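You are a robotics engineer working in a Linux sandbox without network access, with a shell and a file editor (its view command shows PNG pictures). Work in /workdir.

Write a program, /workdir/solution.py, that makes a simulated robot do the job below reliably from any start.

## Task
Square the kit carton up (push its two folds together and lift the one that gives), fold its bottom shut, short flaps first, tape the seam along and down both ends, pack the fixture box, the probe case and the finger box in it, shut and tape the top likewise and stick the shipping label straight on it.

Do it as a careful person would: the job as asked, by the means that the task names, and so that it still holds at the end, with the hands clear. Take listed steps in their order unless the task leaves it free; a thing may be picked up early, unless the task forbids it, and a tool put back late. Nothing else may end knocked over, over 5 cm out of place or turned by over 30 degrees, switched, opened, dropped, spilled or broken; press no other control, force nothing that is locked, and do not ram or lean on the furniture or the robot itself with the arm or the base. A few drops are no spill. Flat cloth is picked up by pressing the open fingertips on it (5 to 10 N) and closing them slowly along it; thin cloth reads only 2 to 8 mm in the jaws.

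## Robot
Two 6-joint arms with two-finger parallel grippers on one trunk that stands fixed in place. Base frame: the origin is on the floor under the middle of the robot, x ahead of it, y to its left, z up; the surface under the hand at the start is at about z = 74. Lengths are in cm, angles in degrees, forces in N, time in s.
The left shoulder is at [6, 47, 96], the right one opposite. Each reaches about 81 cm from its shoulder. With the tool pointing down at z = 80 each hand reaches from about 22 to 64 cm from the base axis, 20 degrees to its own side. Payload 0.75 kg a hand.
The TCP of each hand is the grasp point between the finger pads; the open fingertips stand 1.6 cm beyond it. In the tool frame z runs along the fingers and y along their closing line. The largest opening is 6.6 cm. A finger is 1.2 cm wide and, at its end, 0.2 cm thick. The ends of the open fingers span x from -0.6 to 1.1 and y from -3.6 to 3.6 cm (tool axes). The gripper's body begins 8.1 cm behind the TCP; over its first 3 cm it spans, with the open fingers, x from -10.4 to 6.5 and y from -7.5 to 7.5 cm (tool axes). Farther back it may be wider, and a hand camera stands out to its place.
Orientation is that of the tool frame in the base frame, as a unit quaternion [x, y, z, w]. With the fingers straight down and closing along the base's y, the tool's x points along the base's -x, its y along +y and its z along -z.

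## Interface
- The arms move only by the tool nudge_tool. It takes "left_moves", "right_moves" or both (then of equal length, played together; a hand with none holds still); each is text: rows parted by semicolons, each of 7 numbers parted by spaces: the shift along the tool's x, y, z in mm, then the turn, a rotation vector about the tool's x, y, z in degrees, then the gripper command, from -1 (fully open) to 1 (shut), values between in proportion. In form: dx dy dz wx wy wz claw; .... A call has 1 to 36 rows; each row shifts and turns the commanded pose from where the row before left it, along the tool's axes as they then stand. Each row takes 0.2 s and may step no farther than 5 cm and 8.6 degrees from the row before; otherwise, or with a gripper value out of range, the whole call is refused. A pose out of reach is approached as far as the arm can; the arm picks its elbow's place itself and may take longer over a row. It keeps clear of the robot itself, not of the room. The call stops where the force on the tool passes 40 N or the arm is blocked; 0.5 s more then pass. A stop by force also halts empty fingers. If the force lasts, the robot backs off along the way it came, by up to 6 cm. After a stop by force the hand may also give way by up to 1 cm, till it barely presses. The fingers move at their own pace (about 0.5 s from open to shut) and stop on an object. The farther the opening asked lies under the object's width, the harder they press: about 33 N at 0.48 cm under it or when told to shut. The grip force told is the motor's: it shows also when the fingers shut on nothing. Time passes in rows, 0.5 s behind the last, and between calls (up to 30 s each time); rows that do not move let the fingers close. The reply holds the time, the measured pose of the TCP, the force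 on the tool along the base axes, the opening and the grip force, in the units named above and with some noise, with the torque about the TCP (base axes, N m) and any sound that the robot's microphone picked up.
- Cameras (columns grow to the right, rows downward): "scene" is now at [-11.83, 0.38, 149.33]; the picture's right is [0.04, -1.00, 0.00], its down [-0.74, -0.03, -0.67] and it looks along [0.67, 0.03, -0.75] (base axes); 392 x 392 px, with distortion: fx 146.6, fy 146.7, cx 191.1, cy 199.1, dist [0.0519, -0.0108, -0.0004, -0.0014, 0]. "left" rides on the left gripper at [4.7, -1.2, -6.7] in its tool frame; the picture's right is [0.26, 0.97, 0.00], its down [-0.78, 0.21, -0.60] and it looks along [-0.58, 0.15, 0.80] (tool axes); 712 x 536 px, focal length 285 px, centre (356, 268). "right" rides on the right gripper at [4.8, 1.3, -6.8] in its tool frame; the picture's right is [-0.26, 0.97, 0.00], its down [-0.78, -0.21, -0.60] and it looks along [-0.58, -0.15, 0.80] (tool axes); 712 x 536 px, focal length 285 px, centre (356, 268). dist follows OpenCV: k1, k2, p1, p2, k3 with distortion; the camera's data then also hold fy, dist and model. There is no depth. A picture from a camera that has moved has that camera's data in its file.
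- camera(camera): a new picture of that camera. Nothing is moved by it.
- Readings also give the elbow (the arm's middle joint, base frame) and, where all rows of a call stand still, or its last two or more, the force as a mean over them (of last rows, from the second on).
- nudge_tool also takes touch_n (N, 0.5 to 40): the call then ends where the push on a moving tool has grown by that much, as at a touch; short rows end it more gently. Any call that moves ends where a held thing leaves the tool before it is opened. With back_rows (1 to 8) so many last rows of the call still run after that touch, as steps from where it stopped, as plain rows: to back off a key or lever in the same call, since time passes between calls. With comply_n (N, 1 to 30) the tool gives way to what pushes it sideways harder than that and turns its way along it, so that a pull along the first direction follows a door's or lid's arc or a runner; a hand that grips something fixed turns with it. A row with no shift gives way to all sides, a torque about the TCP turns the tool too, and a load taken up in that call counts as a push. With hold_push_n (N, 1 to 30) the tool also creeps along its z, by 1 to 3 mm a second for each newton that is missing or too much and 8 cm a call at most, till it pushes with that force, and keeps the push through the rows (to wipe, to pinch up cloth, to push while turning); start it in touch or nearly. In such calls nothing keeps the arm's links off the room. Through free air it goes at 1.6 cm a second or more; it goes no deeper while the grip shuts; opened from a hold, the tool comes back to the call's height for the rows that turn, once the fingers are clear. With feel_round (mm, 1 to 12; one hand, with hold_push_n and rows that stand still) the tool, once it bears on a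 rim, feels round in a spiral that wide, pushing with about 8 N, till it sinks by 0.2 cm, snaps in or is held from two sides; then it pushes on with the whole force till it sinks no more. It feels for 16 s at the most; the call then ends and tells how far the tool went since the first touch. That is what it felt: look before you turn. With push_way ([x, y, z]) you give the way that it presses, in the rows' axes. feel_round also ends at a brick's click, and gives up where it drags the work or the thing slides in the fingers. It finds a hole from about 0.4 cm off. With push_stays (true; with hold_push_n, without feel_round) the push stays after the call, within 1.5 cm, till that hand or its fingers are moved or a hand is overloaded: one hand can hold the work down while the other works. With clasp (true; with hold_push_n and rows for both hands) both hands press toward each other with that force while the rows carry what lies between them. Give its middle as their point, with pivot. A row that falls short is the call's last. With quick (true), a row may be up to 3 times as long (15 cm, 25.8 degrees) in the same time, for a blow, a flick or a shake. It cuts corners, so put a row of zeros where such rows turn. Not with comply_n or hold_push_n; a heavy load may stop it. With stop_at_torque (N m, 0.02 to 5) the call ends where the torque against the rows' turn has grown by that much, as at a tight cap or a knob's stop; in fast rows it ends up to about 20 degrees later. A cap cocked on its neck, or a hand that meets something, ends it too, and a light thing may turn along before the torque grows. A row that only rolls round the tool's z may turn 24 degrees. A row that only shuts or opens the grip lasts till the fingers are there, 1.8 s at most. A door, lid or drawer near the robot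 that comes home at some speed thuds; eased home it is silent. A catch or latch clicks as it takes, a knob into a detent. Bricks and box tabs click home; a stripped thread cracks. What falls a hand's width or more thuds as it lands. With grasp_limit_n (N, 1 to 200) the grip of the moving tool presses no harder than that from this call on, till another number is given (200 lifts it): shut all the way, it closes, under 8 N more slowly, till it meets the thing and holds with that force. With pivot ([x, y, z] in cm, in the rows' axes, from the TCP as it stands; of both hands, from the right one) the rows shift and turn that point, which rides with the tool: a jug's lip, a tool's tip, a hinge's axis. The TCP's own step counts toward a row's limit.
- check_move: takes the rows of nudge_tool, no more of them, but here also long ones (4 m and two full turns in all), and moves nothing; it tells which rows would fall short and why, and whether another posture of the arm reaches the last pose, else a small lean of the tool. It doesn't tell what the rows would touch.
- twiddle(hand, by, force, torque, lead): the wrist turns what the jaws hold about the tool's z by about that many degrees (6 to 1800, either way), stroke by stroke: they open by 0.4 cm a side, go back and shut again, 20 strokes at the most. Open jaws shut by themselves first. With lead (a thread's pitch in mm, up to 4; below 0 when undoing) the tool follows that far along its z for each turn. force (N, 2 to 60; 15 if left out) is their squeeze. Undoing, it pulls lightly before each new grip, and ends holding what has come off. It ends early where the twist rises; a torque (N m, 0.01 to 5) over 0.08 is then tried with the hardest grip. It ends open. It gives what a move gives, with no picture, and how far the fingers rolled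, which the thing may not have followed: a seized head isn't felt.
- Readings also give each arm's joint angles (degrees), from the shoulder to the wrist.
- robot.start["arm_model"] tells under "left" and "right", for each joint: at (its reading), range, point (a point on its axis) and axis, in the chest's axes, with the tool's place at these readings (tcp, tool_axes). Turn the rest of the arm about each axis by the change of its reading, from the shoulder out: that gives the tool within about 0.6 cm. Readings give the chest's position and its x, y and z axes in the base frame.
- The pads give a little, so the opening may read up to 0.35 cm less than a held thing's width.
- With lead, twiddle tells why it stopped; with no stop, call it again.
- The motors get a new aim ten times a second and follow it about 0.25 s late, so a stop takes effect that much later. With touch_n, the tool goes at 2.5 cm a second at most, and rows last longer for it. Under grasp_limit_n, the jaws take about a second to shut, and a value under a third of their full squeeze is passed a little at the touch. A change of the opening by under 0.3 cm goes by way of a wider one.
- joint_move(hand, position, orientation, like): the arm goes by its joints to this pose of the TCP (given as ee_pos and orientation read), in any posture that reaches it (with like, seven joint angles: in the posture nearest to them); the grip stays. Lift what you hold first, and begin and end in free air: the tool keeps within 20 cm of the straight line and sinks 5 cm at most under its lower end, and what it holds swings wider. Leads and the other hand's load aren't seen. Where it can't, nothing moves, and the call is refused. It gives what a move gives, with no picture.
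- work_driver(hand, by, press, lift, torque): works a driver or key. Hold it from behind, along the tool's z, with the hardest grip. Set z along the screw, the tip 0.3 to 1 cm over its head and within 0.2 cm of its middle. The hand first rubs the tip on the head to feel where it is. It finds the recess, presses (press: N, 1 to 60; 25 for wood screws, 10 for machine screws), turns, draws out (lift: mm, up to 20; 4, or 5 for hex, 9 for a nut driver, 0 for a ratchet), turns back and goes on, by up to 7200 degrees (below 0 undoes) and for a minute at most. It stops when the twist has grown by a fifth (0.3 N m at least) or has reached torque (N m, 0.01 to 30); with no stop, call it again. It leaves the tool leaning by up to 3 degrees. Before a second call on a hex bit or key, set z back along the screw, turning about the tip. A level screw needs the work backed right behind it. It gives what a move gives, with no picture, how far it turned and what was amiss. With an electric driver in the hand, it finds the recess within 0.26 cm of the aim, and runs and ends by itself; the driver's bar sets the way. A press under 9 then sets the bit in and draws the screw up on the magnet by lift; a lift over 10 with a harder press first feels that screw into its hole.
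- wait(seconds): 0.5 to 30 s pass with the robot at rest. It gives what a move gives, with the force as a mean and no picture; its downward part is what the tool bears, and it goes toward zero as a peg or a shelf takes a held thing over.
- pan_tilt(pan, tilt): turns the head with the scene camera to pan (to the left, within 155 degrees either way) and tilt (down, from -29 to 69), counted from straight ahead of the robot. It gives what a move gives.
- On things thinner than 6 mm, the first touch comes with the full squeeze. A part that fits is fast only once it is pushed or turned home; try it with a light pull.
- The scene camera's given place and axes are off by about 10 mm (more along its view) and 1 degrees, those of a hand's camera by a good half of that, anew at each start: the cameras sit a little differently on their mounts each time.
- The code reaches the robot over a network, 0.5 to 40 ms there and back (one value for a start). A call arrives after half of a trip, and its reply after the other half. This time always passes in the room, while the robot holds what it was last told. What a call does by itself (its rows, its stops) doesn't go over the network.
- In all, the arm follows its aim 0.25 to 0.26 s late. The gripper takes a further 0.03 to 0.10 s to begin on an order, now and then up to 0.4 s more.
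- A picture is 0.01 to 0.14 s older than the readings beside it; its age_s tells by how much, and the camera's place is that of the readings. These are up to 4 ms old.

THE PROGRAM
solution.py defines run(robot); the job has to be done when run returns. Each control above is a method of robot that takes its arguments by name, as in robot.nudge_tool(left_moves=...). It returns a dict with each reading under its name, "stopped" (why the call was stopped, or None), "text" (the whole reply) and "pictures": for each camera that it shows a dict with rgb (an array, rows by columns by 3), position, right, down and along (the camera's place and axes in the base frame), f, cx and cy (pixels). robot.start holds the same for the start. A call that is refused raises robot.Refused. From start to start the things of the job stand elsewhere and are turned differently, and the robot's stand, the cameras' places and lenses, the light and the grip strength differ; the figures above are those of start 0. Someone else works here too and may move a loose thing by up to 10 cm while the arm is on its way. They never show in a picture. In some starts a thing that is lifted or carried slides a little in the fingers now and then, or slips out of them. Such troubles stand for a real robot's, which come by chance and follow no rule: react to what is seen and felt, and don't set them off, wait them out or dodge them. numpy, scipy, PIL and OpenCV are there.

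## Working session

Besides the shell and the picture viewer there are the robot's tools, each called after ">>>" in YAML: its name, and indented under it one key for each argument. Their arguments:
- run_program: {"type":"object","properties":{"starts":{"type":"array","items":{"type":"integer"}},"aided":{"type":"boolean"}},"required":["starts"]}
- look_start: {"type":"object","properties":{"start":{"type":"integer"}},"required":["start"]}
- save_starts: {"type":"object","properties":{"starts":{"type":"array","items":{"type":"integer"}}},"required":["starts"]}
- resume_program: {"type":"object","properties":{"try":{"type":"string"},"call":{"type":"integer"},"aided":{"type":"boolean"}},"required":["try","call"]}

Start 0 reads:
t: 0.0
left_ee_pos: [36.71, 25.18, 97.51]
left_orientation: [0.001, 1.0, 0.006, -0.009]
left_force: [0.2, 0.6, 0.1]
left_torque: [0.01, -0.01, -0.03]
left_gripper_width: 6.61
left_grasp_force: 0.0
left_joint angles: [35.4, 6.1, 0.0, 98.9, 0.0, 76.3, 35.2]
left_elbow: [13.46, 41.56, 125.46]
right_ee_pos: [33.97, -9.41, 97.3]
right_orientation: [-0.002, 1.0, -0.01, -0.007]
right_force: [0.3, 0.3, 1.0]
right_torque: [0.03, 0.0, 0.03]
right_gripper_width: 6.59
right_grasp_force: 0.1
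right_joint angles: [53.3, 23.8, 0.0, 73.4, 0.0, 84.1, 53.1]
right_elbow: [16.35, -33.15, 121.22]
chest position: [-0.03, 0.0, 96.0]
chest axes: [[1.0, 0.0, 0.0], [0.0, 1.0, 0.0], [0.0, 0.0, 1.0]]
head pan, tilt: [2.5, 48.2]
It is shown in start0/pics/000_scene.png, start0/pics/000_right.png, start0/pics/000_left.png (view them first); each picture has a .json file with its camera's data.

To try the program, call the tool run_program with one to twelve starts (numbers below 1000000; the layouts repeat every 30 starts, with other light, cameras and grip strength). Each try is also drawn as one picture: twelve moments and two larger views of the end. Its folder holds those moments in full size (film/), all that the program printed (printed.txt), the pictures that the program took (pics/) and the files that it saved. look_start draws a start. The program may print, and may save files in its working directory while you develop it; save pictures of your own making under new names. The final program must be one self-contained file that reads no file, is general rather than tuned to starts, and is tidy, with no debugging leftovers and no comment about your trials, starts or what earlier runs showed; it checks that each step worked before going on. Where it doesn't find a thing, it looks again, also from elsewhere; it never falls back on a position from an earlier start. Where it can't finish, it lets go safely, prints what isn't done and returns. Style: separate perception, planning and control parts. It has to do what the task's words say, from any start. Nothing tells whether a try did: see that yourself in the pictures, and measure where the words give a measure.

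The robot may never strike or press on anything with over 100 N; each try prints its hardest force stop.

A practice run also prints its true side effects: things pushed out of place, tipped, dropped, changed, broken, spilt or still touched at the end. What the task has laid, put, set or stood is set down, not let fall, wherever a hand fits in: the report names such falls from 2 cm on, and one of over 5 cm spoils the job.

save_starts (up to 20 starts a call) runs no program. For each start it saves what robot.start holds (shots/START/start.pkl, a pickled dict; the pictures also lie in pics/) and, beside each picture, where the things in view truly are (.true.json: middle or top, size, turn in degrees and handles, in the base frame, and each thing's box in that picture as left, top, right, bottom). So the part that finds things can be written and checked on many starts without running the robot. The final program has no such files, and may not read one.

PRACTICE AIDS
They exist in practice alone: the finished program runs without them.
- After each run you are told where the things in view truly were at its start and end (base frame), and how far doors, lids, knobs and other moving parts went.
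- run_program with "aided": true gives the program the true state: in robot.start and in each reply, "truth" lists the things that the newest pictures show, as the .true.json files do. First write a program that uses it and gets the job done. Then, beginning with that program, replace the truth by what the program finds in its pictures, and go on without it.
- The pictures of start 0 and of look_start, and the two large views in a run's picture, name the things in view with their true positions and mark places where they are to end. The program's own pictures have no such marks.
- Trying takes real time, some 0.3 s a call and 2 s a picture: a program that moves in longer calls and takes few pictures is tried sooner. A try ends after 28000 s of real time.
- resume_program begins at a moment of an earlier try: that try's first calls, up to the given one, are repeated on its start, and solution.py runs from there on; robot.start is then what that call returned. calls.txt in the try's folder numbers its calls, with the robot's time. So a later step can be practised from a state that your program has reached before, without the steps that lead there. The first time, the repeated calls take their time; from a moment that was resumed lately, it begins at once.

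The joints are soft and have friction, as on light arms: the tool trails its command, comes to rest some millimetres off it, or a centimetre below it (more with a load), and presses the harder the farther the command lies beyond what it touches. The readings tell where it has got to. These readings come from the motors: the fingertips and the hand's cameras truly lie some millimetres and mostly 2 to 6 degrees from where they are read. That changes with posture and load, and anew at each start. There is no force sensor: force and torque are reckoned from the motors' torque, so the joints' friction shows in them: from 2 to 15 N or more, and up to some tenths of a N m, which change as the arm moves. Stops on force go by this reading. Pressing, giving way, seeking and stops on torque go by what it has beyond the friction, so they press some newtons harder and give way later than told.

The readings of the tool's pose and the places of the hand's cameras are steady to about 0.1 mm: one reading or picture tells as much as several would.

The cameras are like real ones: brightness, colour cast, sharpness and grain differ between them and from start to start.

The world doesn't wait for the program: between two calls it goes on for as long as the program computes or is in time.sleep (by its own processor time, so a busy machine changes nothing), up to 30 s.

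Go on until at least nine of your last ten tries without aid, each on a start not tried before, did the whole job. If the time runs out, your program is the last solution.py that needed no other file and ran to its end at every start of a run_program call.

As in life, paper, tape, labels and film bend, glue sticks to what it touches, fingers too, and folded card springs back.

```bash
cd /workdir; ls -laR . | head -50; cat start0/pics/*.json; nproc; free -g
```

```text
.:
total 16
drwxr-xr-x  4 agent agent 4096 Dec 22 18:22 .
drwxr-xr-x 22 root  root  4096 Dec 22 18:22 ..
drwxr-xr-x  2 agent agent 4096 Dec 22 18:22 pics
drwxr-xr-x  3 agent agent 4096 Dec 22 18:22 start0

./pics:
total 8
drwxr-xr-x 2 agent agent 4096 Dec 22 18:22 .
drwxr-xr-x 4 agent agent 4096 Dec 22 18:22 ..

./start0:
total 12
drwxr-xr-x 3 agent agent 4096 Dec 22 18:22 .
drwxr-xr-x 4 agent agent 4096 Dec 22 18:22 ..
drwxr-xr-x 2 agent agent 4096 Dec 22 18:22 pics

./start0/pics:
total 1076
drwxr-xr-x 2 agent agent   4096 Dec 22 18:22 .
drwxr-xr-x 3 agent agent   4096 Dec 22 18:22 ..
-rw-r--r-- 1 agent agent    196 Jan  1  1970 000_left.json
-rw-r--r-- 1 agent agent 448943 Jan  1  1970 000_left.png
-rw-r--r-- 1 agent agent    196 Jan  1  1970 000_right.json
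-rw-r--r-- 1 agent agent 438653 Jan  1  1970 000_right.png
-rw-r--r-- 1 agent agent    276 Jan  1  1970 000_scene.json
-rw-r--r-- 1 agent agent 187115 Jan  1  1970 000_scene.png
{"position": [32.16, 23.96, 104.17], "right": [-0.2552, 0.9668, 0.0153], "down": [0.7849, 0.1979, 0.5871], "along": [0.5646, 0.1618, -0.8093], "f": 285.0, "cx": 356.0, "cy": 268.0, "age_s": 0.041}{"position": [29.22, -8.11, 104.08], "right": [0.2515, 0.9677, -0.022], "down": [0.7836, -0.1902, 0.5914], "along": [0.5681, -0.1659, -0.806], "f": 285.0, "cx": 356.0, "cy": 268.0, "age_s": 0.044}{"position": [-11.83, 0.38, 149.33], "right": [0.0428, -0.9991, 0.0], "down": [-0.7445, -0.0319, -0.6668], "along": [0.6662, 0.0286, -0.7452], "f": 146.6, "cx": 191.1, "cy": 199.1, "fy": 146.7, "dist": [0.0519, -0.0108, -0.0004, -0.0014, 0], "model": "radial", "age_s": 0.048}2
               total        used        free      shared  buff/cache   available
Mem:               3           0           3           0           0           3
Swap:              0           0           0
```

View /workdir/start0/pics/000_scene.png

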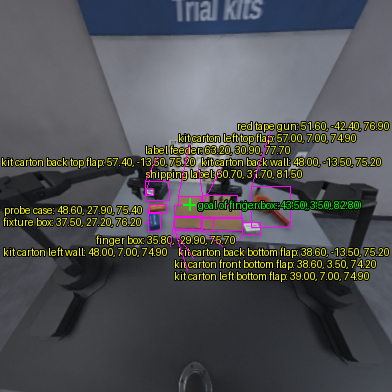

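View /workdir/start0/pics/000_right.png

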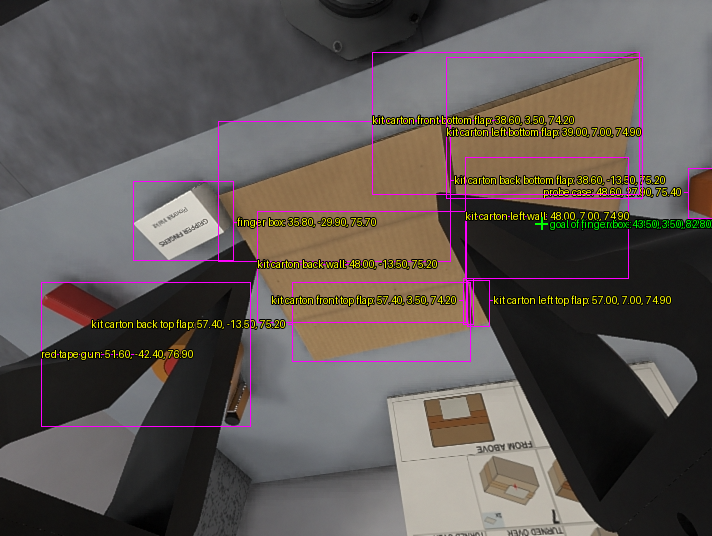

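View /workdir/start0/pics/000_left.png

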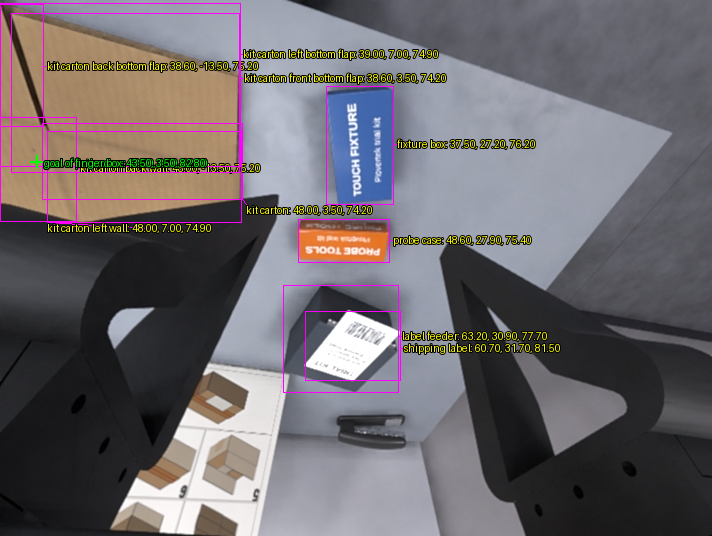

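>>> save_starts:
  starts: [0,1,2,3,4,5,6,7,8,9,10,11,12,13,14,15,16,17,18,19]

```text
shots/0: start.pkl, pics/000_scene.true.json, pics/000_right.true.json, pics/000_left.true.json
shots/1: start.pkl, pics/000_scene.true.json, pics/000_right.true.json, pics/000_left.true.json
shots/2: start.pkl, pics/000_scene.true.json, pics/000_right.true.json, pics/000_left.true.json
shots/3: start.pkl, pics/000_scene.true.json, pics/000_right.true.json, pics/000_left.true.json
shots/4: start.pkl, pics/000_scene.true.json, pics/000_right.true.json, pics/000_left.true.json
shots/5: start.pkl, pics/000_scene.true.json, pics/000_right.true.json, pics/000_left.true.json
shots/6: start.pkl, pics/000_scene.true.json, pics/000_right.true.json, pics/000_left.true.json
shots/7: start.pkl, pics/000_scene.true.json, pics/000_right.true.json, pics/000_left.true.json
shots/8: start.pkl, pics/000_scene.true.json, pics/000_right.true.json, pics/000_left.true.json
shots/9: start.pkl, pics/000_scene.true.json, pics/000_right.true.json, pics/000_left.true.json
shots/10: start.pkl, pics/000_scene.true.json, pics/000_right.true.json, pics/000_left.true.json
shots/11: start.pkl, pics/000_scene.true.json, pics/000_right.true.json, pics/000_left.true.json
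shots/12: start.pkl, pics/000_scene.true.json, pics/000_right.true.json, pics/000_left.true.json
shots/13: start.pkl, pics/000_scene.true.json, pics/000_right.true.json, pics/000_left.true.json
shots/14: start.pkl, pics/000_scene.true.json, pics/000_right.true.json, pics/000_left.true.json
shots/15: start.pkl, pics/000_scene.true.json, pics/000_right.true.json, pics/000_left.true.json
shots/16: start.pkl, pics/000_scene.true.json, pics/000_right.true.json, pics/000_left.true.json
shots/17: start.pkl, pics/000_scene.true.json, pics/000_right.true.json, pics/000_left.true.json
shots/18: start.pkl, pics/000_scene.true.json, pics/000_right.true.json, pics/000_left.true.json
shots/19: start.pkl, pics/000_scene.true.json, pics/000_right.true.json, pics/000_left.true.json
```

>>> look_start:
  start: 1

```text
t: 0.0
left_ee_pos: [39.86, 22.66, 100.36]
left_orientation: [0.002, 1.0, 0.006, -0.009]
left_force: [1.1, 0.9, 0.3]
left_torque: [-0.03, 0.0, 0.02]
left_gripper_width: 6.6
left_grasp_force: 0.1
left_joint angles: [35.7, 12.6, 0.0, 84.4, 0.0, 84.3, 35.5]
left_elbow: [16.06, 39.88, 123.89]
right_ee_pos: [33.45, -11.17, 100.38]
right_orientation: [-0.003, 1.0, -0.009, -0.007]
right_force: [1.2, -0.6, -0.4]
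right_torque: [0.01, 0.01, -0.02]
right_gripper_width: 6.58
right_grasp_force: 0.1
right_joint angles: [52.5, 19.5, 0.0, 74.2, 0.0, 87.6, 52.2]
right_elbow: [15.53, -34.58, 122.19]
chest position: [-0.02, -0.0, 95.99]
chest axes: [[1.0, 0.0, 0.0], [0.0, 1.0, 0.0], [0.0, 0.0, 1.0]]
head pan, tilt: [4.8, 56.1]
pictures: runs/002_start1/pics/000_scene.png, runs/002_start1/pics/000_right.png, runs/002_start1/pics/000_left.png
```

```bash
cd /workdir; ls -R shots/0 runs; cat shots/0/pics/000_scene.true.json; echo; cat shots/0/pics/000_right.true.json; echo; cat shots/0/pics/000_left.true.json; python3 -c "
import pickle
d=pickle.load(open('shots/0/start.pkl','rb'))
for k,v in d.items():
    if k=='pictures':
        for c,p in v.items(): print(c,{a:(b if a!='rgb' else b.shape) for a,b in p.items()})
    else: print(k,':',v)
"; python3 -V; pip list 2>/dev/null
```

```text
runs:
002_start1

runs/002_start1:
pics

runs/002_start1/pics:
000_left.json
000_left.png
000_right.json
000_right.png
000_scene.json
000_scene.png

shots/0:
pics
start.pkl

shots/0/pics:
000_left.json
000_left.png
000_left.true.json
000_right.json
000_right.png
000_right.true.json
000_scene.json
000_scene.png
000_scene.true.json
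{"time_s": 0.0, "things": [{"name": "kit carton", "centre": [48.0, 3.5, 74.2], "size": [24.0, 10.1, 0.4], "yaw": -90.0, "tilt": 0, "foot_top_z": [74.0, 74.3]}, {"name": "fixture box", "centre": [37.5, 27.2, 76.2], "size": [9.5, 5.5, 4.5], "yaw": -162.0, "tilt": 0, "foot_top_z": [74.0, 78.5], "box": [148, 212, 160, 231]}, {"name": "kit carton inside", "top": [43.5, 3.5, 82.8], "size": [22.8, 15.8], "yaw": -90.0}, {"name": "probe case", "centre": [48.6, 27.9, 75.4], "size": [10.5, 4.2, 2.8], "yaw": -80.0, "tilt": 0, "foot_top_z": [74.0, 76.8], "box": [149, 204, 166, 213]}, {"name": "finger box", "centre": [35.8, -29.9, 75.7], "size": [8.0, 5.0, 3.4], "yaw": -81.0, "tilt": 0, "foot_top_z": [74.0, 77.4], "box": [242, 222, 260, 235]}, {"name": "shipping label", "centre": [60.7, 31.7, 81.5], "size": [7.6, 11.4, 0.0], "yaw": -107.0, "tilt": 0, "foot_top_z": [81.4, 81.6], "box": [146, 189, 153, 195]}, {"name": "kit carton back bottom flap", "centre": [38.6, -13.5, 75.2], "handles": [[35.1, -17.4, 75.2]], "moves": "turns", "axis": [0.0, -1.0, 0.0], "pivot": [42.9, -13.5, 75.2], "now": 0.0, "shut_open": [90.0, 0.0], "box": [202, 217, 242, 230]}, {"name": "kit carton back wall", "centre": [48.0, -13.5, 75.2], "moves": "turns", "axis": [-1.0, 0.0, 0.0], "pivot": [48.0, -25.5, 75.0], "now": 178.0, "shut_open": [90.0, 0.0], "box": [201, 205, 241, 218]}, {"name": "kit carton front bottom flap", "centre": [38.6, 3.5, 74.2], "handles": [[35.1, 7.4, 74.2]], "moves": "turns", "axis": [0.0, 1.0, 0.0], "pivot": [42.9, 3.5, 74.2], "now": 0.0, "shut_open": [90.0, 0.0], "box": [174, 217, 213, 230]}, {"name": "kit carton left bottom flap", "centre": [39.0, 7.0, 74.9], "handles": [[35.5, 4.3, 75.0]], "moves": "turns", "axis": [0.0, -1.0, 0.03], "pivot": [43.3, 7.0, 74.9], "now": 0.0, "shut_open":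 [90.0, 0.0], "box": [174, 216, 201, 229]}, {"name": "kit carton left wall", "centre": [48.0, 7.0, 74.9], "moves": "turns", "axis": [-1.0, 0.0, 0.0], "pivot": [48.0, -1.5, 75.0], "now": 2.0, "shut_open": [90.0, 0.0], "box": [174, 205, 201, 216]}, {"name": "kit carton back top flap", "centre": [57.4, -13.5, 75.2], "handles": [[60.9, -13.5, 75.2]], "moves": "turns", "axis": [0.0, 1.0, 0.0], "pivot": [53.1, -13.5, 75.2], "now": 0.0, "shut_open": [90.0, 0.0], "box": [202, 195, 237, 205]}, {"name": "label feeder", "centre": [63.2, 30.9, 77.7], "size": [12.0, 11.8, 7.5], "yaw": -107.0, "tilt": 0, "foot_top_z": [74.0, 81.5], "box": [145, 181, 169, 200]}, {"name": "kit carton left top flap", "centre": [57.0, 7.0, 74.9], "handles": [[60.5, 7.0, 74.9]], "moves": "turns", "axis": [0.0, 1.0, -0.03], "pivot": [52.7, 7.0, 74.9], "now": 0.0, "shut_open": [90.0, 0.0], "box": [178, 196, 201, 205]}, {"name": "kit carton front top flap", "centre": [57.4, 3.5, 74.2], "handles": [[60.9, 3.5, 74.2]], "moves": "turns", "axis": [0.0, -1.0, 0.0], "pivot": [53.1, 3.5, 74.2], "now": 0.0, "shut_open": [90.0, 0.0]}, {"name": "red tape gun", "centre": [51.6, -42.4, 76.9], "size": [30.7, 12.5, 5.8], "yaw": 26.0, "tilt": 0, "foot_top_z": [74.0, 79.8], "handles": [[43.9, -48.0, 76.9]], "box": [251, 186, 290, 227]}]}
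{"time_s": 0.0, "things": [{"name": "kit carton", "centre": [48.0, 3.5, 74.2], "size": [24.0, 10.1, 0.4], "yaw": -90.0, "tilt": 0, "foot_top_z": [74.0, 74.3]}, {"name": "fixture box", "centre": [37.5, 27.2, 76.2], "size": [9.5, 5.5, 4.5], "yaw": -162.0, "tilt": 0, "foot_top_z": [74.0, 78.5]}, {"name": "kit carton inside", "top": [43.5, 3.5, 82.8], "size": [22.8, 15.8], "yaw": -90.0}, {"name": "probe case", "centre": [48.6, 27.9, 75.4], "size": [10.5, 4.2, 2.8], "yaw": -80.0, "tilt": 0, "foot_top_z": [74.0, 76.8], "box": [688, 168, 712, 218]}, {"name": "finger box", "centre": [35.8, -29.9, 75.7], "size": [8.0, 5.0, 3.4], "yaw": -81.0, "tilt": 0, "foot_top_z": [74.0, 77.4], "box": [133, 181, 233, 260]}, {"name": "shipping label", "centre": [60.7, 31.7, 81.5], "size": [7.6, 11.4, 0.0], "yaw": -107.0, "tilt": 0, "foot_top_z": [81.4, 81.6]}, {"name": "kit carton back bottom flap", "centre": [38.6, -13.5, 75.2], "handles": [[35.1, -17.4, 75.2]], "moves": "turns", "axis": [0.0, -1.0, 0.0], "pivot": [42.9, -13.5, 75.2], "now": 0.0, "shut_open": [90.0, 0.0], "box": [218, 121, 450, 261]}, {"name": "kit carton back wall", "centre": [48.0, -13.5, 75.2], "moves": "turns", "axis": [-1.0, 0.0, 0.0], "pivot": [48.0, -25.5, 75.0], "now": 178.0, "shut_open": [90.0, 0.0], "box": [257, 211, 466, 322]}, {"name": "kit carton front bottom flap", "centre": [38.6, 3.5, 74.2], "handles": [[35.1, 7.4, 74.2]], "moves": "turns", "axis": [0.0, 1.0, 0.0], "pivot": [42.9, 3.5, 74.2], "now": 0.0, "shut_open": [90.0, 0.0], "box": [372, 52, 639, 194]}, {"name": "kit carton left bottom flap", "centre": [39.0, 7.0, 74.9], "handles": [[35.5, 4.3, 75.0]], "moves": "turns", "axis": [0.0, -1.0, 0.03], "pivot": [43.3, 7.0, 74.9], "now": 0.0, "shut_open": [90.0, 0.0], "box": [446, 57, 642, 198]}, {"name": "kit carton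 left wall", "centre": [48.0, 7.0, 74.9], "moves": "turns", "axis": [-1.0, 0.0, 0.0], "pivot": [48.0, -1.5, 75.0], "now": 2.0, "shut_open": [90.0, 0.0], "box": [465, 157, 628, 278]}, {"name": "kit carton back top flap", "centre": [57.4, -13.5, 75.2], "handles": [[60.9, -13.5, 75.2]], "moves": "turns", "axis": [0.0, 1.0, 0.0], "pivot": [53.1, -13.5, 75.2], "now": 0.0, "shut_open": [90.0, 0.0], "box": [292, 282, 470, 361]}, {"name": "label feeder", "centre": [63.2, 30.9, 77.7], "size": [12.0, 11.8, 7.5], "yaw": -107.0, "tilt": 0, "foot_top_z": [74.0, 81.5]}, {"name": "kit carton left top flap", "centre": [57.0, 7.0, 74.9], "handles": [[60.5, 7.0, 74.9]], "moves": "turns", "axis": [0.0, 1.0, -0.03], "pivot": [52.7, 7.0, 74.9], "now": 0.0, "shut_open": [90.0, 0.0], "box": [467, 280, 489, 326]}, {"name": "kit carton front top flap", "centre": [57.4, 3.5, 74.2], "handles": [[60.9, 3.5, 74.2]], "moves": "turns", "axis": [0.0, -1.0, 0.0], "pivot": [53.1, 3.5, 74.2], "now": 0.0, "shut_open": [90.0, 0.0], "box": [463, 278, 473, 324]}, {"name": "red tape gun", "centre": [51.6, -42.4, 76.9], "size": [30.7, 12.5, 5.8], "yaw": 26.0, "tilt": 0, "foot_top_z": [74.0, 79.8], "handles": [[43.9, -48.0, 76.9]], "box": [41, 282, 250, 426]}]}
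{"time_s": 0.0, "things": [{"name": "kit carton", "centre": [48.0, 3.5, 74.2], "size": [24.0, 10.1, 0.4], "yaw": -90.0, "tilt": 0, "foot_top_z": [74.0, 74.3], "box": [42, 123, 242, 199]}, {"name": "fixture box", "centre": [37.5, 27.2, 76.2], "size": [9.5, 5.5, 4.5], "yaw": -162.0, "tilt": 0, "foot_top_z": [74.0, 78.5], "box": [326, 86, 393, 204]}, {"name": "kit carton inside", "top": [43.5, 3.5, 82.8], "size": [22.8, 15.8], "yaw": -90.0}, {"name": "probe case", "centre": [48.6, 27.9, 75.4], "size": [10.5, 4.2, 2.8], "yaw": -80.0, "tilt": 0, "foot_top_z": [74.0, 76.8], "box": [298, 219, 389, 262]}, {"name": "finger box", "centre": [35.8, -29.9, 75.7], "size": [8.0, 5.0, 3.4], "yaw": -81.0, "tilt": 0, "foot_top_z": [74.0, 77.4]}, {"name": "shipping label", "centre": [60.7, 31.7, 81.5], "size": [7.6, 11.4, 0.0], "yaw": -107.0, "tilt": 0, "foot_top_z": [81.4, 81.6], "box": [305, 311, 400, 380]}, {"name": "kit carton back bottom flap", "centre": [38.6, -13.5, 75.2], "handles": [[35.1, -17.4, 75.2]], "moves": "turns", "axis": [0.0, -1.0, 0.0], "pivot": [42.9, -13.5, 75.2], "now": 0.0, "shut_open": [90.0, 0.0], "box": [0, 4, 43, 126]}, {"name": "kit carton back wall", "centre": [48.0, -13.5, 75.2], "moves": "turns", "axis": [-1.0, 0.0, 0.0], "pivot": [48.0, -25.5, 75.0], "now": 178.0, "shut_open": [90.0, 0.0], "box": [0, 117, 76, 221]}, {"name": "kit carton front bottom flap", "centre": [38.6, 3.5, 74.2], "handles": [[35.1, 7.4, 74.2]], "moves": "turns", "axis": [0.0, 1.0, 0.0], "pivot": [42.9, 3.5, 74.2], "now": 0.0, "shut_open": [90.0, 0.0], "box": [0, 3, 240, 166]}, {"name": "kit carton left bottom flap", "centre": [39.0, 7.0, 74.9], "handles": [[35.5, 4.3, 75.0]], "moves": "turns", "axis": [0.0, -1.0, 0.03], "pivot": [43.3, 7.0, 74.9], "now": 0.0, "shut_open": [90.0, 0.0],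 "box": [11, 13, 239, 172]}, {"name": "kit carton left wall", "centre": [48.0, 7.0, 74.9], "moves": "turns", "axis": [-1.0, 0.0, 0.0], "pivot": [48.0, -1.5, 75.0], "now": 2.0, "shut_open": [90.0, 0.0], "box": [47, 131, 241, 222]}, {"name": "kit carton back top flap", "centre": [57.4, -13.5, 75.2], "handles": [[60.9, -13.5, 75.2]], "moves": "turns", "axis": [0.0, 1.0, 0.0], "pivot": [53.1, -13.5, 75.2], "now": 0.0, "shut_open": [90.0, 0.0]}, {"name": "label feeder", "centre": [63.2, 30.9, 77.7], "size": [12.0, 11.8, 7.5], "yaw": -107.0, "tilt": 0, "foot_top_z": [74.0, 81.5], "box": [283, 285, 398, 392]}, {"name": "kit carton left top flap", "centre": [57.0, 7.0, 74.9], "handles": [[60.5, 7.0, 74.9]], "moves": "turns", "axis": [0.0, 1.0, -0.03], "pivot": [52.7, 7.0, 74.9], "now": 0.0, "shut_open": [90.0, 0.0]}, {"name": "kit carton front top flap", "centre": [57.4, 3.5, 74.2], "handles": [[60.9, 3.5, 74.2]], "moves": "turns", "axis": [0.0, -1.0, 0.0], "pivot": [53.1, 3.5, 74.2], "now": 0.0, "shut_open": [90.0, 0.0]}, {"name": "red tape gun", "centre": [51.6, -42.4, 76.9], "size": [30.7, 12.5, 5.8], "yaw": 26.0, "tilt": 0, "foot_top_z": [74.0, 79.8], "handles": [[43.9, -48.0, 76.9]]}]}stopped : None
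text : t: 0.0
left_ee_pos: [36.71, 25.18, 97.51]
left_orientation: [0.001, 1.0, 0.006, -0.009]
left_force: [0.2, 0.6, 0.1]
left_torque: [0.01, -0.01, -0.03]
left_gripper_width: 6.61
left_grasp_force: 0.0
left_joint angles: [35.4, 6.1, 0.0, 98.9, 0.0, 76.3, 35.2]
left_elbow: [13.46, 41.56, 125.46]
right_ee_pos: [33.97, -9.41, 97.3]
right_orientation: [-0.002, 1.0, -0.01, -0.007]
right_force: [0.3, 0.3, 1.0]
right_torque: [0.03, 0.0, 0.03]
right_gripper_width: 6.59
right_grasp_force: 0.1
right_joint angles: [53.3, 23.8, 0.0, 73.4, 0.0, 84.1, 53.1]
right_elbow: [16.35, -33.15, 121.22]
chest position: [-0.03, 0.0, 96.0]
chest axes: [[1.0, 0.0, 0.0], [0.0, 1.0, 0.0], [0.0, 0.0, 1.0]]
head pan, tilt: [2.5, 48.2]
t : 0.0
left_ee_pos : [36.71, 25.18, 97.51]
left_orientation : [0.001, 1.0, 0.006, -0.009]
left_force : [0.2, 0.6, 0.1]
left_torque : [0.01, -0.01, -0.03]
left_gripper_width : 6.61
left_grasp_force : 0.0
left_joint angles : [35.4, 6.1, 0.0, 98.9, 0.0, 76.3, 35.2]
left_elbow : [13.46, 41.56, 125.46]
right_ee_pos : [33.97, -9.41, 97.3]
right_orientation : [-0.002, 1.0, -0.01, -0.007]
right_force : [0.3, 0.3, 1.0]
right_torque : [0.03, 0.0, 0.03]
right_gripper_width : 6.59
right_grasp_force : 0.1
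right_joint angles : [53.3, 23.8, 0.0, 73.4, 0.0, 84.1, 53.1]
right_elbow : [16.35, -33.15, 121.22]
chest position : [-0.03, 0.0, 96.0]
chest axes : [[1.0, 0.0, 0.0], [0.0, 1.0, 0.0], [0.0, 0.0, 1.0]]
head pan, tilt : [2.5, 48.2]
scene {'position': array([-11.83,   0.38, 149.33]), 'right': array([ 0.0428, -0.9991,  0.    ]), 'down': array([-0.7445, -0.0319, -0.6668]), 'along': array([ 0.6662,  0.0286, -0.7452]), 'f': 146.6, 'cx': 191.1, 'cy': 199.1, 'fy': 146.7, 'dist': array([ 0.0519, -0.0108, -0.0004, -0.0014,  0.    ]), 'model': 'radial', 'age_s': 0.048, 'rgb': (392, 392, 3)}
right {'position': array([ 29.22,  -8.11, 104.08]), 'right': array([ 0.2515,  0.9677, -0.022 ]), 'down': array([ 0.7836, -0.1902,  0.5914]), 'along': array([ 0.5681, -0.1659, -0.806 ]), 'f': 285.0, 'cx': 356.0, 'cy': 268.0, 'age_s': 0.044, 'rgb': (536, 712, 3)}
left {'position': array([ 32.16,  23.96, 104.17]), 'right': array([-0.2552,  0.9668,  0.0153]), 'down': array([0.7849, 0.1979, 0.5871]), 'along': array([ 0.5646,  0.1618, -0.8093]), 'f': 285.0, 'cx': 356.0, 'cy': 268.0, 'age_s': 0.041, 'rgb': (536, 712, 3)}
arm_model : {'left': {'at': [35.4, 6.08, 0.0, 98.85, 0.0, 76.32, 35.24], 'range': [[-175.0, 175.0], [-104.0, 70.0], [0.0, 0.0], [2.0, 178.0], [-175.0, 175.0], [-105.0, 126.0], [-175.0, 175.0]], 'point': [[6.0, 47.0, -4.8], [6.0, 47.0, 0.0], [6.0, 47.0, 0.0], [13.42, 41.73, 29.2], [29.17, 30.53, 24.05], [37.05, 24.94, 21.47], [36.86, 25.07, 11.0]], 'axis': [[0.0, 0.0, -1.0], [0.5793, 0.8151, 0.0], [0.0, 0.0, 0.0], [0.5793, 0.8151, 0.0], [-0.7876, 0.5597, 0.2577], [0.5793, 0.8151, -0.0001], [0.0178, -0.0126, 0.9998]], 'slides': [False, False, False, False, False, False, False], 'tcp': [36.7, 25.19, 1.5], 'tool_axes': [[-0.9999, 0.0019, 0.0171], [0.0021, 0.9999, 0.0125], [-0.017, 0.0126, -0.9998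]]}, 'right': {'at': [53.34, 23.82, 0.0, 73.41, 0.01, 84.13, 53.1], 'range': [[-175.0, 175.0], [-104.0, 70.0], [0.0, 0.0], [2.0, 178.0], [-175.0, 175.0], [-105.0, 126.0], [-175.0, 175.0]], 'point': [[6.0, -47.0, -4.81], [6.0, -47.0, 0.0], [6.0, -47.0, 0.0], [16.49, -32.91, 25.04], [28.33, -16.99, 22.52], [34.25, -9.03, 21.26], [34.1, -9.23, 10.79]], 'axis': [[0.0, 0.0, 1.0], [-0.8022, 0.597, 0.0], [0.0, 0.0, 0.0], [-0.8022, 0.597, 0.0], [0.5923, 0.7959, -0.1259], [-0.8022, 0.597, 0.0002], [-0.0144, -0.019, -0.9997]], 'slides': [False, False, False, False, False, False, False], 'tcp': [33.97, -9.41, 1.29], 'tool_axes': [[-0.9999, -0.0034, 0.0137], [-0.0036, 0.9998, -0.019], [-0.0136, -0.019, -0.9997]]}}
Python 3.13.15
```

```bash
cd /workdir; cat > /tmp/tab.py <<'E'
import json,pickle,sys
for s in range(20):
    d=json.load(open(f'shots/{s}/pics/000_scene.true.json'))
    T={t['name']:t for t in d['things']}
    st=pickle.load(open(f'shots/{s}/start.pkl','rb'))
    print(s, 'L',st['left_ee_pos'],'R',st['right_ee_pos'],st['head pan, tilt'],st['chest position'])
    for n in ['kit carton','fixture box','probe case','finger box','shipping label','label feeder','red tape gun']:
        if n in T:
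            t=T[n]; print('   ',n,t['centre'],t['size'],t['yaw'],t.get('handles',''))
    print('    other:',[n for n in T if not n.startswith('kit carton') and n not in ['fixture box','probe case','finger box','shipping label','label feeder','red tape gun']], [ (n,T[n]['centre'],T[n]['now']) for n in T if n.endswith('wall')])
E
python3 /tmp/tab.py; python3 -c "
import cv2,scipy,numpy,PIL;print(cv2.__version__,scipy.__version__,numpy.__version__,PIL.__version__)
try:
    import matplotlib;print('mpl')
except Exception as e: print(e)
try:
    import mujoco;print('mj')
except Exception as e: print(e)"
```

```text
0 L [36.71, 25.18, 97.51] R [33.97, -9.41, 97.3] [2.5, 48.2] [-0.03, 0.0, 96.0]
    kit carton [48.0, 3.5, 74.2] [24.0, 10.1, 0.4] -90.0 
    fixture box [37.5, 27.2, 76.2] [9.5, 5.5, 4.5] -162.0 
    probe case [48.6, 27.9, 75.4] [10.5, 4.2, 2.8] -80.0 
    finger box [35.8, -29.9, 75.7] [8.0, 5.0, 3.4] -81.0 
    shipping label [60.7, 31.7, 81.5] [7.6, 11.4, 0.0] -107.0 
    label feeder [63.2, 30.9, 77.7] [12.0, 11.8, 7.5] -107.0 
    red tape gun [51.6, -42.4, 76.9] [30.7, 12.5, 5.8] 26.0 [[43.9, -48.0, 76.9]]
    other: [] [('kit carton back wall', [48.0, -13.5, 75.2], 178.0), ('kit carton left wall', [48.0, 7.0, 74.9], 2.0)]
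1 L [39.86, 22.66, 100.36] R [33.45, -11.17, 100.38] [4.8, 56.1] [-0.02, -0.0, 95.99]
    kit carton [43.0, 3.5, 74.2] [24.0, 10.1, 0.4] -90.0 
    fixture box [30.1, 26.3, 76.2] [9.5, 5.5, 4.5] 98.0 
    probe case [63.9, 19.1, 75.4] [10.5, 4.2, 2.8] -93.0 
    finger box [35.7, -32.4, 75.7] [8.0, 5.0, 3.4] -115.0 
    shipping label [50.7, 30.0, 81.5] [7.6, 11.4, 0.0] -88.0 
    label feeder [53.3, 30.1, 77.7] [12.0, 11.8, 7.5] -88.0 
    other: [] [('kit carton back wall', [43.0, -13.5, 75.2], 178.0), ('kit carton left wall', [43.0, 7.0, 74.9], 2.0)]
2 L [34.82, 30.41, 105.82] R [34.93, -3.13, 95.21] [3.6, 44.3] [-0.01, -0.01, 96.0]
    kit carton [44.2, 4.8, 74.2] [24.0, 10.1, 0.4] -90.0 
    fixture box [34.3, 25.4, 76.2] [9.5, 5.5, 4.5] -97.0 
    probe case [43.4, 35.6, 75.4] [10.5, 4.2, 2.8] -76.0 
    finger box [30.8, -30.6, 75.7] [8.0, 5.0, 3.4] -71.0 
    shipping label [55.4, 30.3, 81.5] [7.6, 11.4, 0.0] -106.0 
    label feeder [57.9, 29.5, 77.7] [12.0, 11.8, 7.5] -106.0 
    red tape gun [50.8, -38.3, 76.9] [30.7, 12.5, 5.8] 33.0 [[43.8, -44.8, 76.9]]
    other: [] [('kit carton back wall', [44.1, -12.2, 75.2], 178.0), ('kit carton left wall', [44.3, 8.3, 74.9], 2.0)]
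3 L [35.4, 22.25, 99.15] R [34.39, -7.68, 100.35] [-0.2, 52.1] [-0.01, -0.01, 95.99]
    kit carton [48.0, 3.5, 74.2] [24.0, 10.1, 0.4] -90.0 
    fixture box [37.4, 35.9, 76.2] [9.5, 5.5, 4.5] -64.0 
    probe case [51.0, 30.9, 75.4] [10.5, 4.2, 2.8] 86.0 
    finger box [36.3, -34.0, 75.7] [8.0, 5.0, 3.4] -88.0 
    shipping label [62.3, 26.9, 81.5] [7.6, 11.4, 0.0] -125.0 
    label feeder [64.4, 25.4, 77.7] [12.0, 11.8, 7.5] -125.0 
    other: [] [('kit carton back wall', [48.0, -13.5, 75.2], 178.0), ('kit carton left wall', [48.0, 7.0, 74.9], 2.0)]
4 L [34.23, 24.08, 106.84] R [33.71, -10.27, 100.23] [-2.9, 44.9] [0.02, -0.0, 96.0]
    kit carton [48.0, 3.5, 74.2] [24.0, 10.1, 0.4] -90.0 
    fixture box [36.4, 29.2, 76.2] [9.5, 5.5, 4.5] -59.0 
    probe case [53.0, 30.6, 75.4] [10.5, 4.2, 2.8] -175.0 
    finger box [36.5, -32.3, 75.7] [8.0, 5.0, 3.4] -88.0 
    shipping label [64.3, 28.8, 81.5] [7.6, 11.4, 0.0] -95.0 
    label feeder [66.9, 28.6, 77.7] [12.0, 11.8, 7.5] -95.0 
    red tape gun [53.8, -38.7, 76.9] [30.7, 12.5, 5.8] 34.0 [[47.0, -45.3, 76.9]]
    other: [] [('kit carton back wall', [48.0, -13.5, 75.2], 178.0), ('kit carton left wall', [48.0, 7.0, 74.9], 2.0)]
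5 L [39.75, 21.93, 100.04] R [28.13, -6.35, 103.13] [-2.6, 45.7] [-0.0, -0.01, 96.01]
    kit carton [48.0, 3.5, 74.2] [24.0, 10.1, 0.4] -90.0 
    fixture box [46.4, 29.7, 76.2] [9.5, 5.5, 4.5] 93.0 
    probe case [35.0, 26.7, 75.4] [10.5, 4.2, 2.8] -150.0 
    finger box [39.9, -30.5, 75.7] [8.0, 5.0, 3.4] -97.0 
    shipping label [57.6, 31.2, 81.5] [7.6, 11.4, 0.0] -79.0 
    label feeder [60.1, 31.7, 77.7] [12.0, 11.8, 7.5] -79.0 
    other: [] [('kit carton left wall', [48.0, 7.0, 74.9], 2.0), ('kit carton back wall', [48.0, -13.5, 75.2], 178.0)]
6 L [37.73, 17.94, 99.14] R [26.72, -11.16, 107.67] [-2.8, 47.3] [-0.0, -0.0, 96.02]
    kit carton [48.0, -1.5, 74.2] [24.0, 10.1, 0.4] -90.0 
    fixture box [36.8, 32.4, 76.2] [9.5, 5.5, 4.5] 82.0 
    probe case [48.6, 26.2, 75.4] [10.5, 4.2, 2.8] -110.0 
    finger box [35.6, -42.4, 75.7] [8.0, 5.0, 3.4] -61.0 
    shipping label [59.6, 26.5, 81.5] [7.6, 11.4, 0.0] -79.0 
    label feeder [62.2, 27.0, 77.7] [12.0, 11.8, 7.5] -79.0 
    other: [] [('kit carton left wall', [48.0, 2.0, 74.9], 2.0), ('kit carton back wall', [48.0, -18.5, 75.2], 178.0)]
7 L [36.66, 19.98, 99.34] R [34.7, -5.76, 100.51] [-1.5, 48.7] [0.01, 0.0, 96.0]
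    kit carton [50.5, 0.9, 74.2] [24.0, 10.1, 0.4] -107.0 
    fixture box [37.4, 24.1, 76.2] [9.5, 5.5, 4.5] 35.0 
    probe case [49.2, 35.2, 75.4] [10.5, 4.2, 2.8] 172.0 
    finger box [37.7, -31.3, 75.7] [8.0, 5.0, 3.4] -65.0 
    shipping label [66.0, 27.9, 81.5] [7.6, 11.4, 0.0] -69.0 
    label feeder [68.4, 28.9, 77.7] [12.0, 11.8, 7.5] -69.0 
    other: [] [('kit carton back wall', [45.6, -15.4, 75.2], 178.0), ('kit carton left wall', [51.6, 4.3, 74.9], 2.0)]
8 L [39.47, 27.28, 104.58] R [27.97, -6.92, 105.89] [1.2, 43.8] [0.01, 0.01, 96.0]
    kit carton [48.0, 3.5, 74.2] [24.0, 10.1, 0.4] -90.0 
    fixture box [35.9, 26.4, 76.2] [9.5, 5.5, 4.5] -101.0 
    probe case [46.9, 32.0, 75.4] [10.5, 4.2, 2.8] -60.0 
    finger box [34.9, -33.8, 75.7] [8.0, 5.0, 3.4] -106.0 
    shipping label [58.9, 26.4, 81.5] [7.6, 11.4, 0.0] -114.0 
    label feeder [61.2, 25.4, 77.7] [12.0, 11.8, 7.5] -114.0 
    other: [] [('kit carton left wall', [48.0, 7.0, 74.9], 2.0), ('kit carton back wall', [48.0, -13.5, 75.2], 178.0)]
9 L [41.45, 37.64, 103.02] R [35.03, -2.85, 100.69] [-3.9, 45.1] [0.01, -0.01, 95.97]
    kit carton [43.0, 8.5, 74.2] [24.0, 10.1, 0.4] -90.0 
    fixture box [34.2, 31.4, 76.2] [9.5, 5.5, 4.5] 97.0 
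    probe case [46.7, 25.4, 75.4] [10.5, 4.2, 2.8] -162.0 
    finger box [32.1, -30.0, 75.7] [8.0, 5.0, 3.4] -98.0 
    shipping label [55.8, 38.9, 81.5] [7.6, 11.4, 0.0] -90.0 
    label feeder [58.4, 38.9, 77.7] [12.0, 11.8, 7.5] -90.0 
    other: [] [('kit carton back wall', [43.0, -8.5, 75.2], 178.0), ('kit carton left wall', [43.0, 12.0, 74.9], 2.0)]
10 L [38.83, 32.43, 103.34] R [28.38, -4.95, 105.29] [0.4, 51.2] [0.01, -0.02, 96.0]
    kit carton [39.9, 7.1, 74.2] [24.0, 10.1, 0.4] -91.0 
    fixture box [35.8, 29.2, 76.2] [9.5, 5.5, 4.5] 106.0 
    probe case [33.3, 42.1, 75.4] [10.5, 4.2, 2.8] -151.0 
    finger box [31.8, -29.6, 75.7] [8.0, 5.0, 3.4] -83.0 
    shipping label [59.4, 30.9, 81.5] [7.6, 11.4, 0.0] -99.0 
    label feeder [62.0, 30.5, 77.7] [12.0, 11.8, 7.5] -99.0 
    other: [] [('kit carton back wall', [39.6, -9.9, 75.2], 178.0), ('kit carton left wall', [40.0, 10.6, 74.9], 2.0)]
11 L [39.44, 35.89, 100.41] R [35.09, -1.3, 99.33] [3.6, 59.5] [0.01, -0.0, 95.99]
    kit carton [39.0, 8.5, 74.2] [24.0, 10.1, 0.4] -91.0 
    fixture box [31.0, 36.6, 76.2] [9.5, 5.5, 4.5] -55.0 
    probe case [43.6, 28.7, 75.4] [10.5, 4.2, 2.8] 118.0 
    finger box [34.0, -33.5, 75.7] [8.0, 5.0, 3.4] -83.0 
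    shipping label [60.6, 26.5, 81.5] [7.6, 11.4, 0.0] -114.0 
    label feeder [62.9, 25.5, 77.7] [12.0, 11.8, 7.5] -114.0 
    other: [] [('kit carton back wall', [38.8, -8.5, 75.2], 178.0), ('kit carton left wall', [39.0, 12.0, 74.9], 2.0)]
12 L [32.43, 14.16, 100.98] R [27.46, -8.96, 105.86] [-3.8, 50.1] [-0.01, 0.01, 95.99]
    kit carton [48.0, -1.5, 74.2] [24.0, 10.1, 0.4] -90.0 
    fixture box [39.3, 33.2, 76.2] [9.5, 5.5, 4.5] 90.0 
    probe case [48.1, 24.8, 75.4] [10.5, 4.2, 2.8] -85.0 
    finger box [39.5, -42.3, 75.7] [8.0, 5.0, 3.4] -85.0 
    shipping label [63.4, 25.6, 81.5] [7.6, 11.4, 0.0] -68.0 
    label feeder [65.8, 26.6, 77.7] [12.0, 11.8, 7.5] -68.0 
    other: [] [('kit carton left wall', [48.0, 2.0, 74.9], 2.0), ('kit carton back wall', [48.0, -18.5, 75.2], 178.0)]
13 L [34.01, 24.24, 99.76] R [34.94, -3.56, 100.68] [-2.0, 58.1] [-0.01, -0.0, 96.0]
    kit carton [46.0, 7.2, 74.2] [24.0, 10.1, 0.4] -90.0 
    fixture box [35.4, 31.1, 76.2] [9.5, 5.5, 4.5] 90.0 
    probe case [47.1, 32.7, 75.4] [10.5, 4.2, 2.8] 7.0 
    finger box [46.9, -32.1, 75.7] [8.0, 5.0, 3.4] -67.0 
    shipping label [61.0, 27.1, 81.5] [7.6, 11.4, 0.0] -114.0 
    label feeder [63.4, 26.0, 77.7] [12.0, 11.8, 7.5] -114.0 
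    other: ['leaflet'] [('kit carton back wall', [46.1, -9.8, 75.2], 178.0), ('kit carton left wall', [45.9, 10.7, 74.9], 2.0)]
14 L [30.23, 18.4, 108.12] R [34.57, -6.4, 99.26] [2.3, 55.0] [0.01, -0.01, 96.0]
    kit carton [38.0, 3.5, 74.2] [24.0, 10.1, 0.4] -90.0 
    fixture box [34.8, 24.9, 76.2] [9.5, 5.5, 4.5] -106.0 
    probe case [37.3, 39.2, 75.4] [10.5, 4.2, 2.8] 66.0 
    finger box [27.7, -32.5, 75.7] [8.0, 5.0, 3.4] -82.0 
    shipping label [53.7, 28.3, 81.5] [7.6, 11.4, 0.0] -117.0 
    label feeder [56.1, 27.1, 77.7] [12.0, 11.8, 7.5] -117.0 
    red tape gun [48.5, -36.8, 76.9] [30.7, 12.5, 5.8] 9.0 [[39.5, -39.9, 76.9]]
    other: [] [('kit carton back wall', [38.0, -13.5, 75.2], 178.0), ('kit carton left wall', [38.0, 7.0, 74.9], 2.0)]
15 L [43.97, 29.47, 98.53] R [34.88, -3.99, 97.63] [2.2, 53.5] [-0.01, 0.01, 96.0]
    kit carton [48.0, 8.5, 74.2] [24.0, 10.1, 0.4] -90.0 
    fixture box [39.0, 32.4, 76.2] [9.5, 5.5, 4.5] -56.0 
    probe case [48.8, 29.0, 75.4] [10.5, 4.2, 2.8] -89.0 
    finger box [35.4, -32.6, 75.7] [8.0, 5.0, 3.4] -97.0 
    shipping label [65.9, 26.0, 81.5] [7.6, 11.4, 0.0] -62.0 
    label feeder [68.2, 27.2, 77.7] [12.0, 11.8, 7.5] -62.0 
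    other: ['leaflet'] [('kit carton back wall', [48.0, -8.5, 75.2], 178.0), ('kit carton left wall', [48.0, 12.0, 74.9], 2.0)]
16 L [35.63, 21.92, 104.36] R [28.65, -2.98, 104.03] [3.1, 59.7] [0.02, 0.0, 96.02]
    kit carton [43.0, 3.5, 74.2] [24.0, 10.1, 0.4] -90.0 
    fixture box [35.7, 40.0, 76.2] [9.5, 5.5, 4.5] 173.0 
    probe case [41.2, 27.2, 75.4] [10.5, 4.2, 2.8] -47.0 
    finger box [30.0, -31.8, 75.7] [8.0, 5.0, 3.4] -86.0 
    shipping label [58.1, 26.8, 81.5] [7.6, 11.4, 0.0] -61.0 
    label feeder [60.4, 28.1, 77.7] [12.0, 11.8, 7.5] -61.0 
    other: [] [('kit carton back wall', [43.0, -13.5, 75.2], 178.0), ('kit carton left wall', [43.0, 7.0, 74.9], 2.0)]
17 L [43.55, 32.14, 104.19] R [28.11, -6.52, 108.25] [-0.3, 61.5] [-0.01, 0.01, 96.01]
    kit carton [49.8, 2.8, 74.2] [24.0, 10.1, 0.4] -96.0 
    fixture box [42.4, 39.2, 76.2] [9.5, 5.5, 4.5] -72.0 
    probe case [45.9, 25.9, 75.4] [10.5, 4.2, 2.8] -51.0 
    finger box [40.3, -34.5, 75.7] [8.0, 5.0, 3.4] -52.0 
    shipping label [63.6, 25.5, 81.5] [7.6, 11.4, 0.0] -113.0 
    label feeder [66.0, 24.5, 77.7] [12.0, 11.8, 7.5] -113.0 
    other: [] [('kit carton back wall', [47.9, -14.1, 75.2], 178.0), ('kit carton left wall', [50.2, 6.3, 74.9], 2.0)]
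18 L [37.04, 28.37, 104.4] R [33.7, -10.1, 98.38] [1.7, 49.7] [0.01, 0.01, 96.0]
    kit carton [43.0, 3.5, 74.2] [24.0, 10.1, 0.4] -90.0 
    fixture box [31.2, 27.0, 76.2] [9.5, 5.5, 4.5] -106.0 
    probe case [45.1, 29.7, 75.4] [10.5, 4.2, 2.8] 15.0 
    finger box [39.3, -31.5, 75.7] [8.0, 5.0, 3.4] -58.0 
    shipping label [60.7, 26.6, 81.5] [7.6, 11.4, 0.0] -109.0 
    label feeder [63.2, 25.8, 77.7] [12.0, 11.8, 7.5] -109.0 
    red tape gun [49.9, -43.8, 76.9] [30.7, 12.5, 5.8] 2.0 [[40.6, -45.9, 76.9]]
    other: [] [('kit carton back wall', [43.0, -13.5, 75.2], 178.0), ('kit carton left wall', [43.0, 7.0, 74.9], 2.0)]
19 L [35.92, 21.28, 100.1] R [34.85, -4.65, 97.27] [11.6, 50.3] [0.01, -0.0, 96.02]
    kit carton [48.0, 3.5, 74.2] [24.0, 10.1, 0.4] -90.0 
    fixture box [37.2, 40.1, 76.2] [9.5, 5.5, 4.5] -134.0 
    probe case [44.0, 26.4, 75.4] [10.5, 4.2, 2.8] 88.0 
    finger box [41.8, -30.6, 75.7] [8.0, 5.0, 3.4] -95.0 
    shipping label [59.1, 28.3, 81.5] [7.6, 11.4, 0.0] -55.0 
    label feeder [61.3, 29.8, 77.7] [12.0, 11.8, 7.5] -55.0 
    other: [] [('kit carton back wall', [48.0, -13.5, 75.2], 178.0), ('kit carton left wall', [48.0, 7.0, 74.9], 2.0)]
4.12.0 1.16.1 2.3.5 12.3.0
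No module named 'matplotlib'
mj
```

```bash
cd /workdir; mkdir -p v; python3 -c "
import pickle,cv2,numpy as np
for s in (0,1):
    d=pickle.load(open(f'shots/{s}/start.pkl','rb'))
    p=d['pictures']
    sc=cv2.resize(p['scene']['rgb'],None,fx=3,fy=3,interpolation=cv2.INTER_CUBIC)
    cv2.imwrite(f'v/s{s}_scene.png',sc[:,:,::-1])
    im=np.hstack([p['left']['rgb'][::-1,::-1],p['right']['rgb'][::-1,::-1]])
    cv2.imwrite(f'v/s{s}_hands.png',im[:,:,::-1])
"
```

```text
(no output)
```

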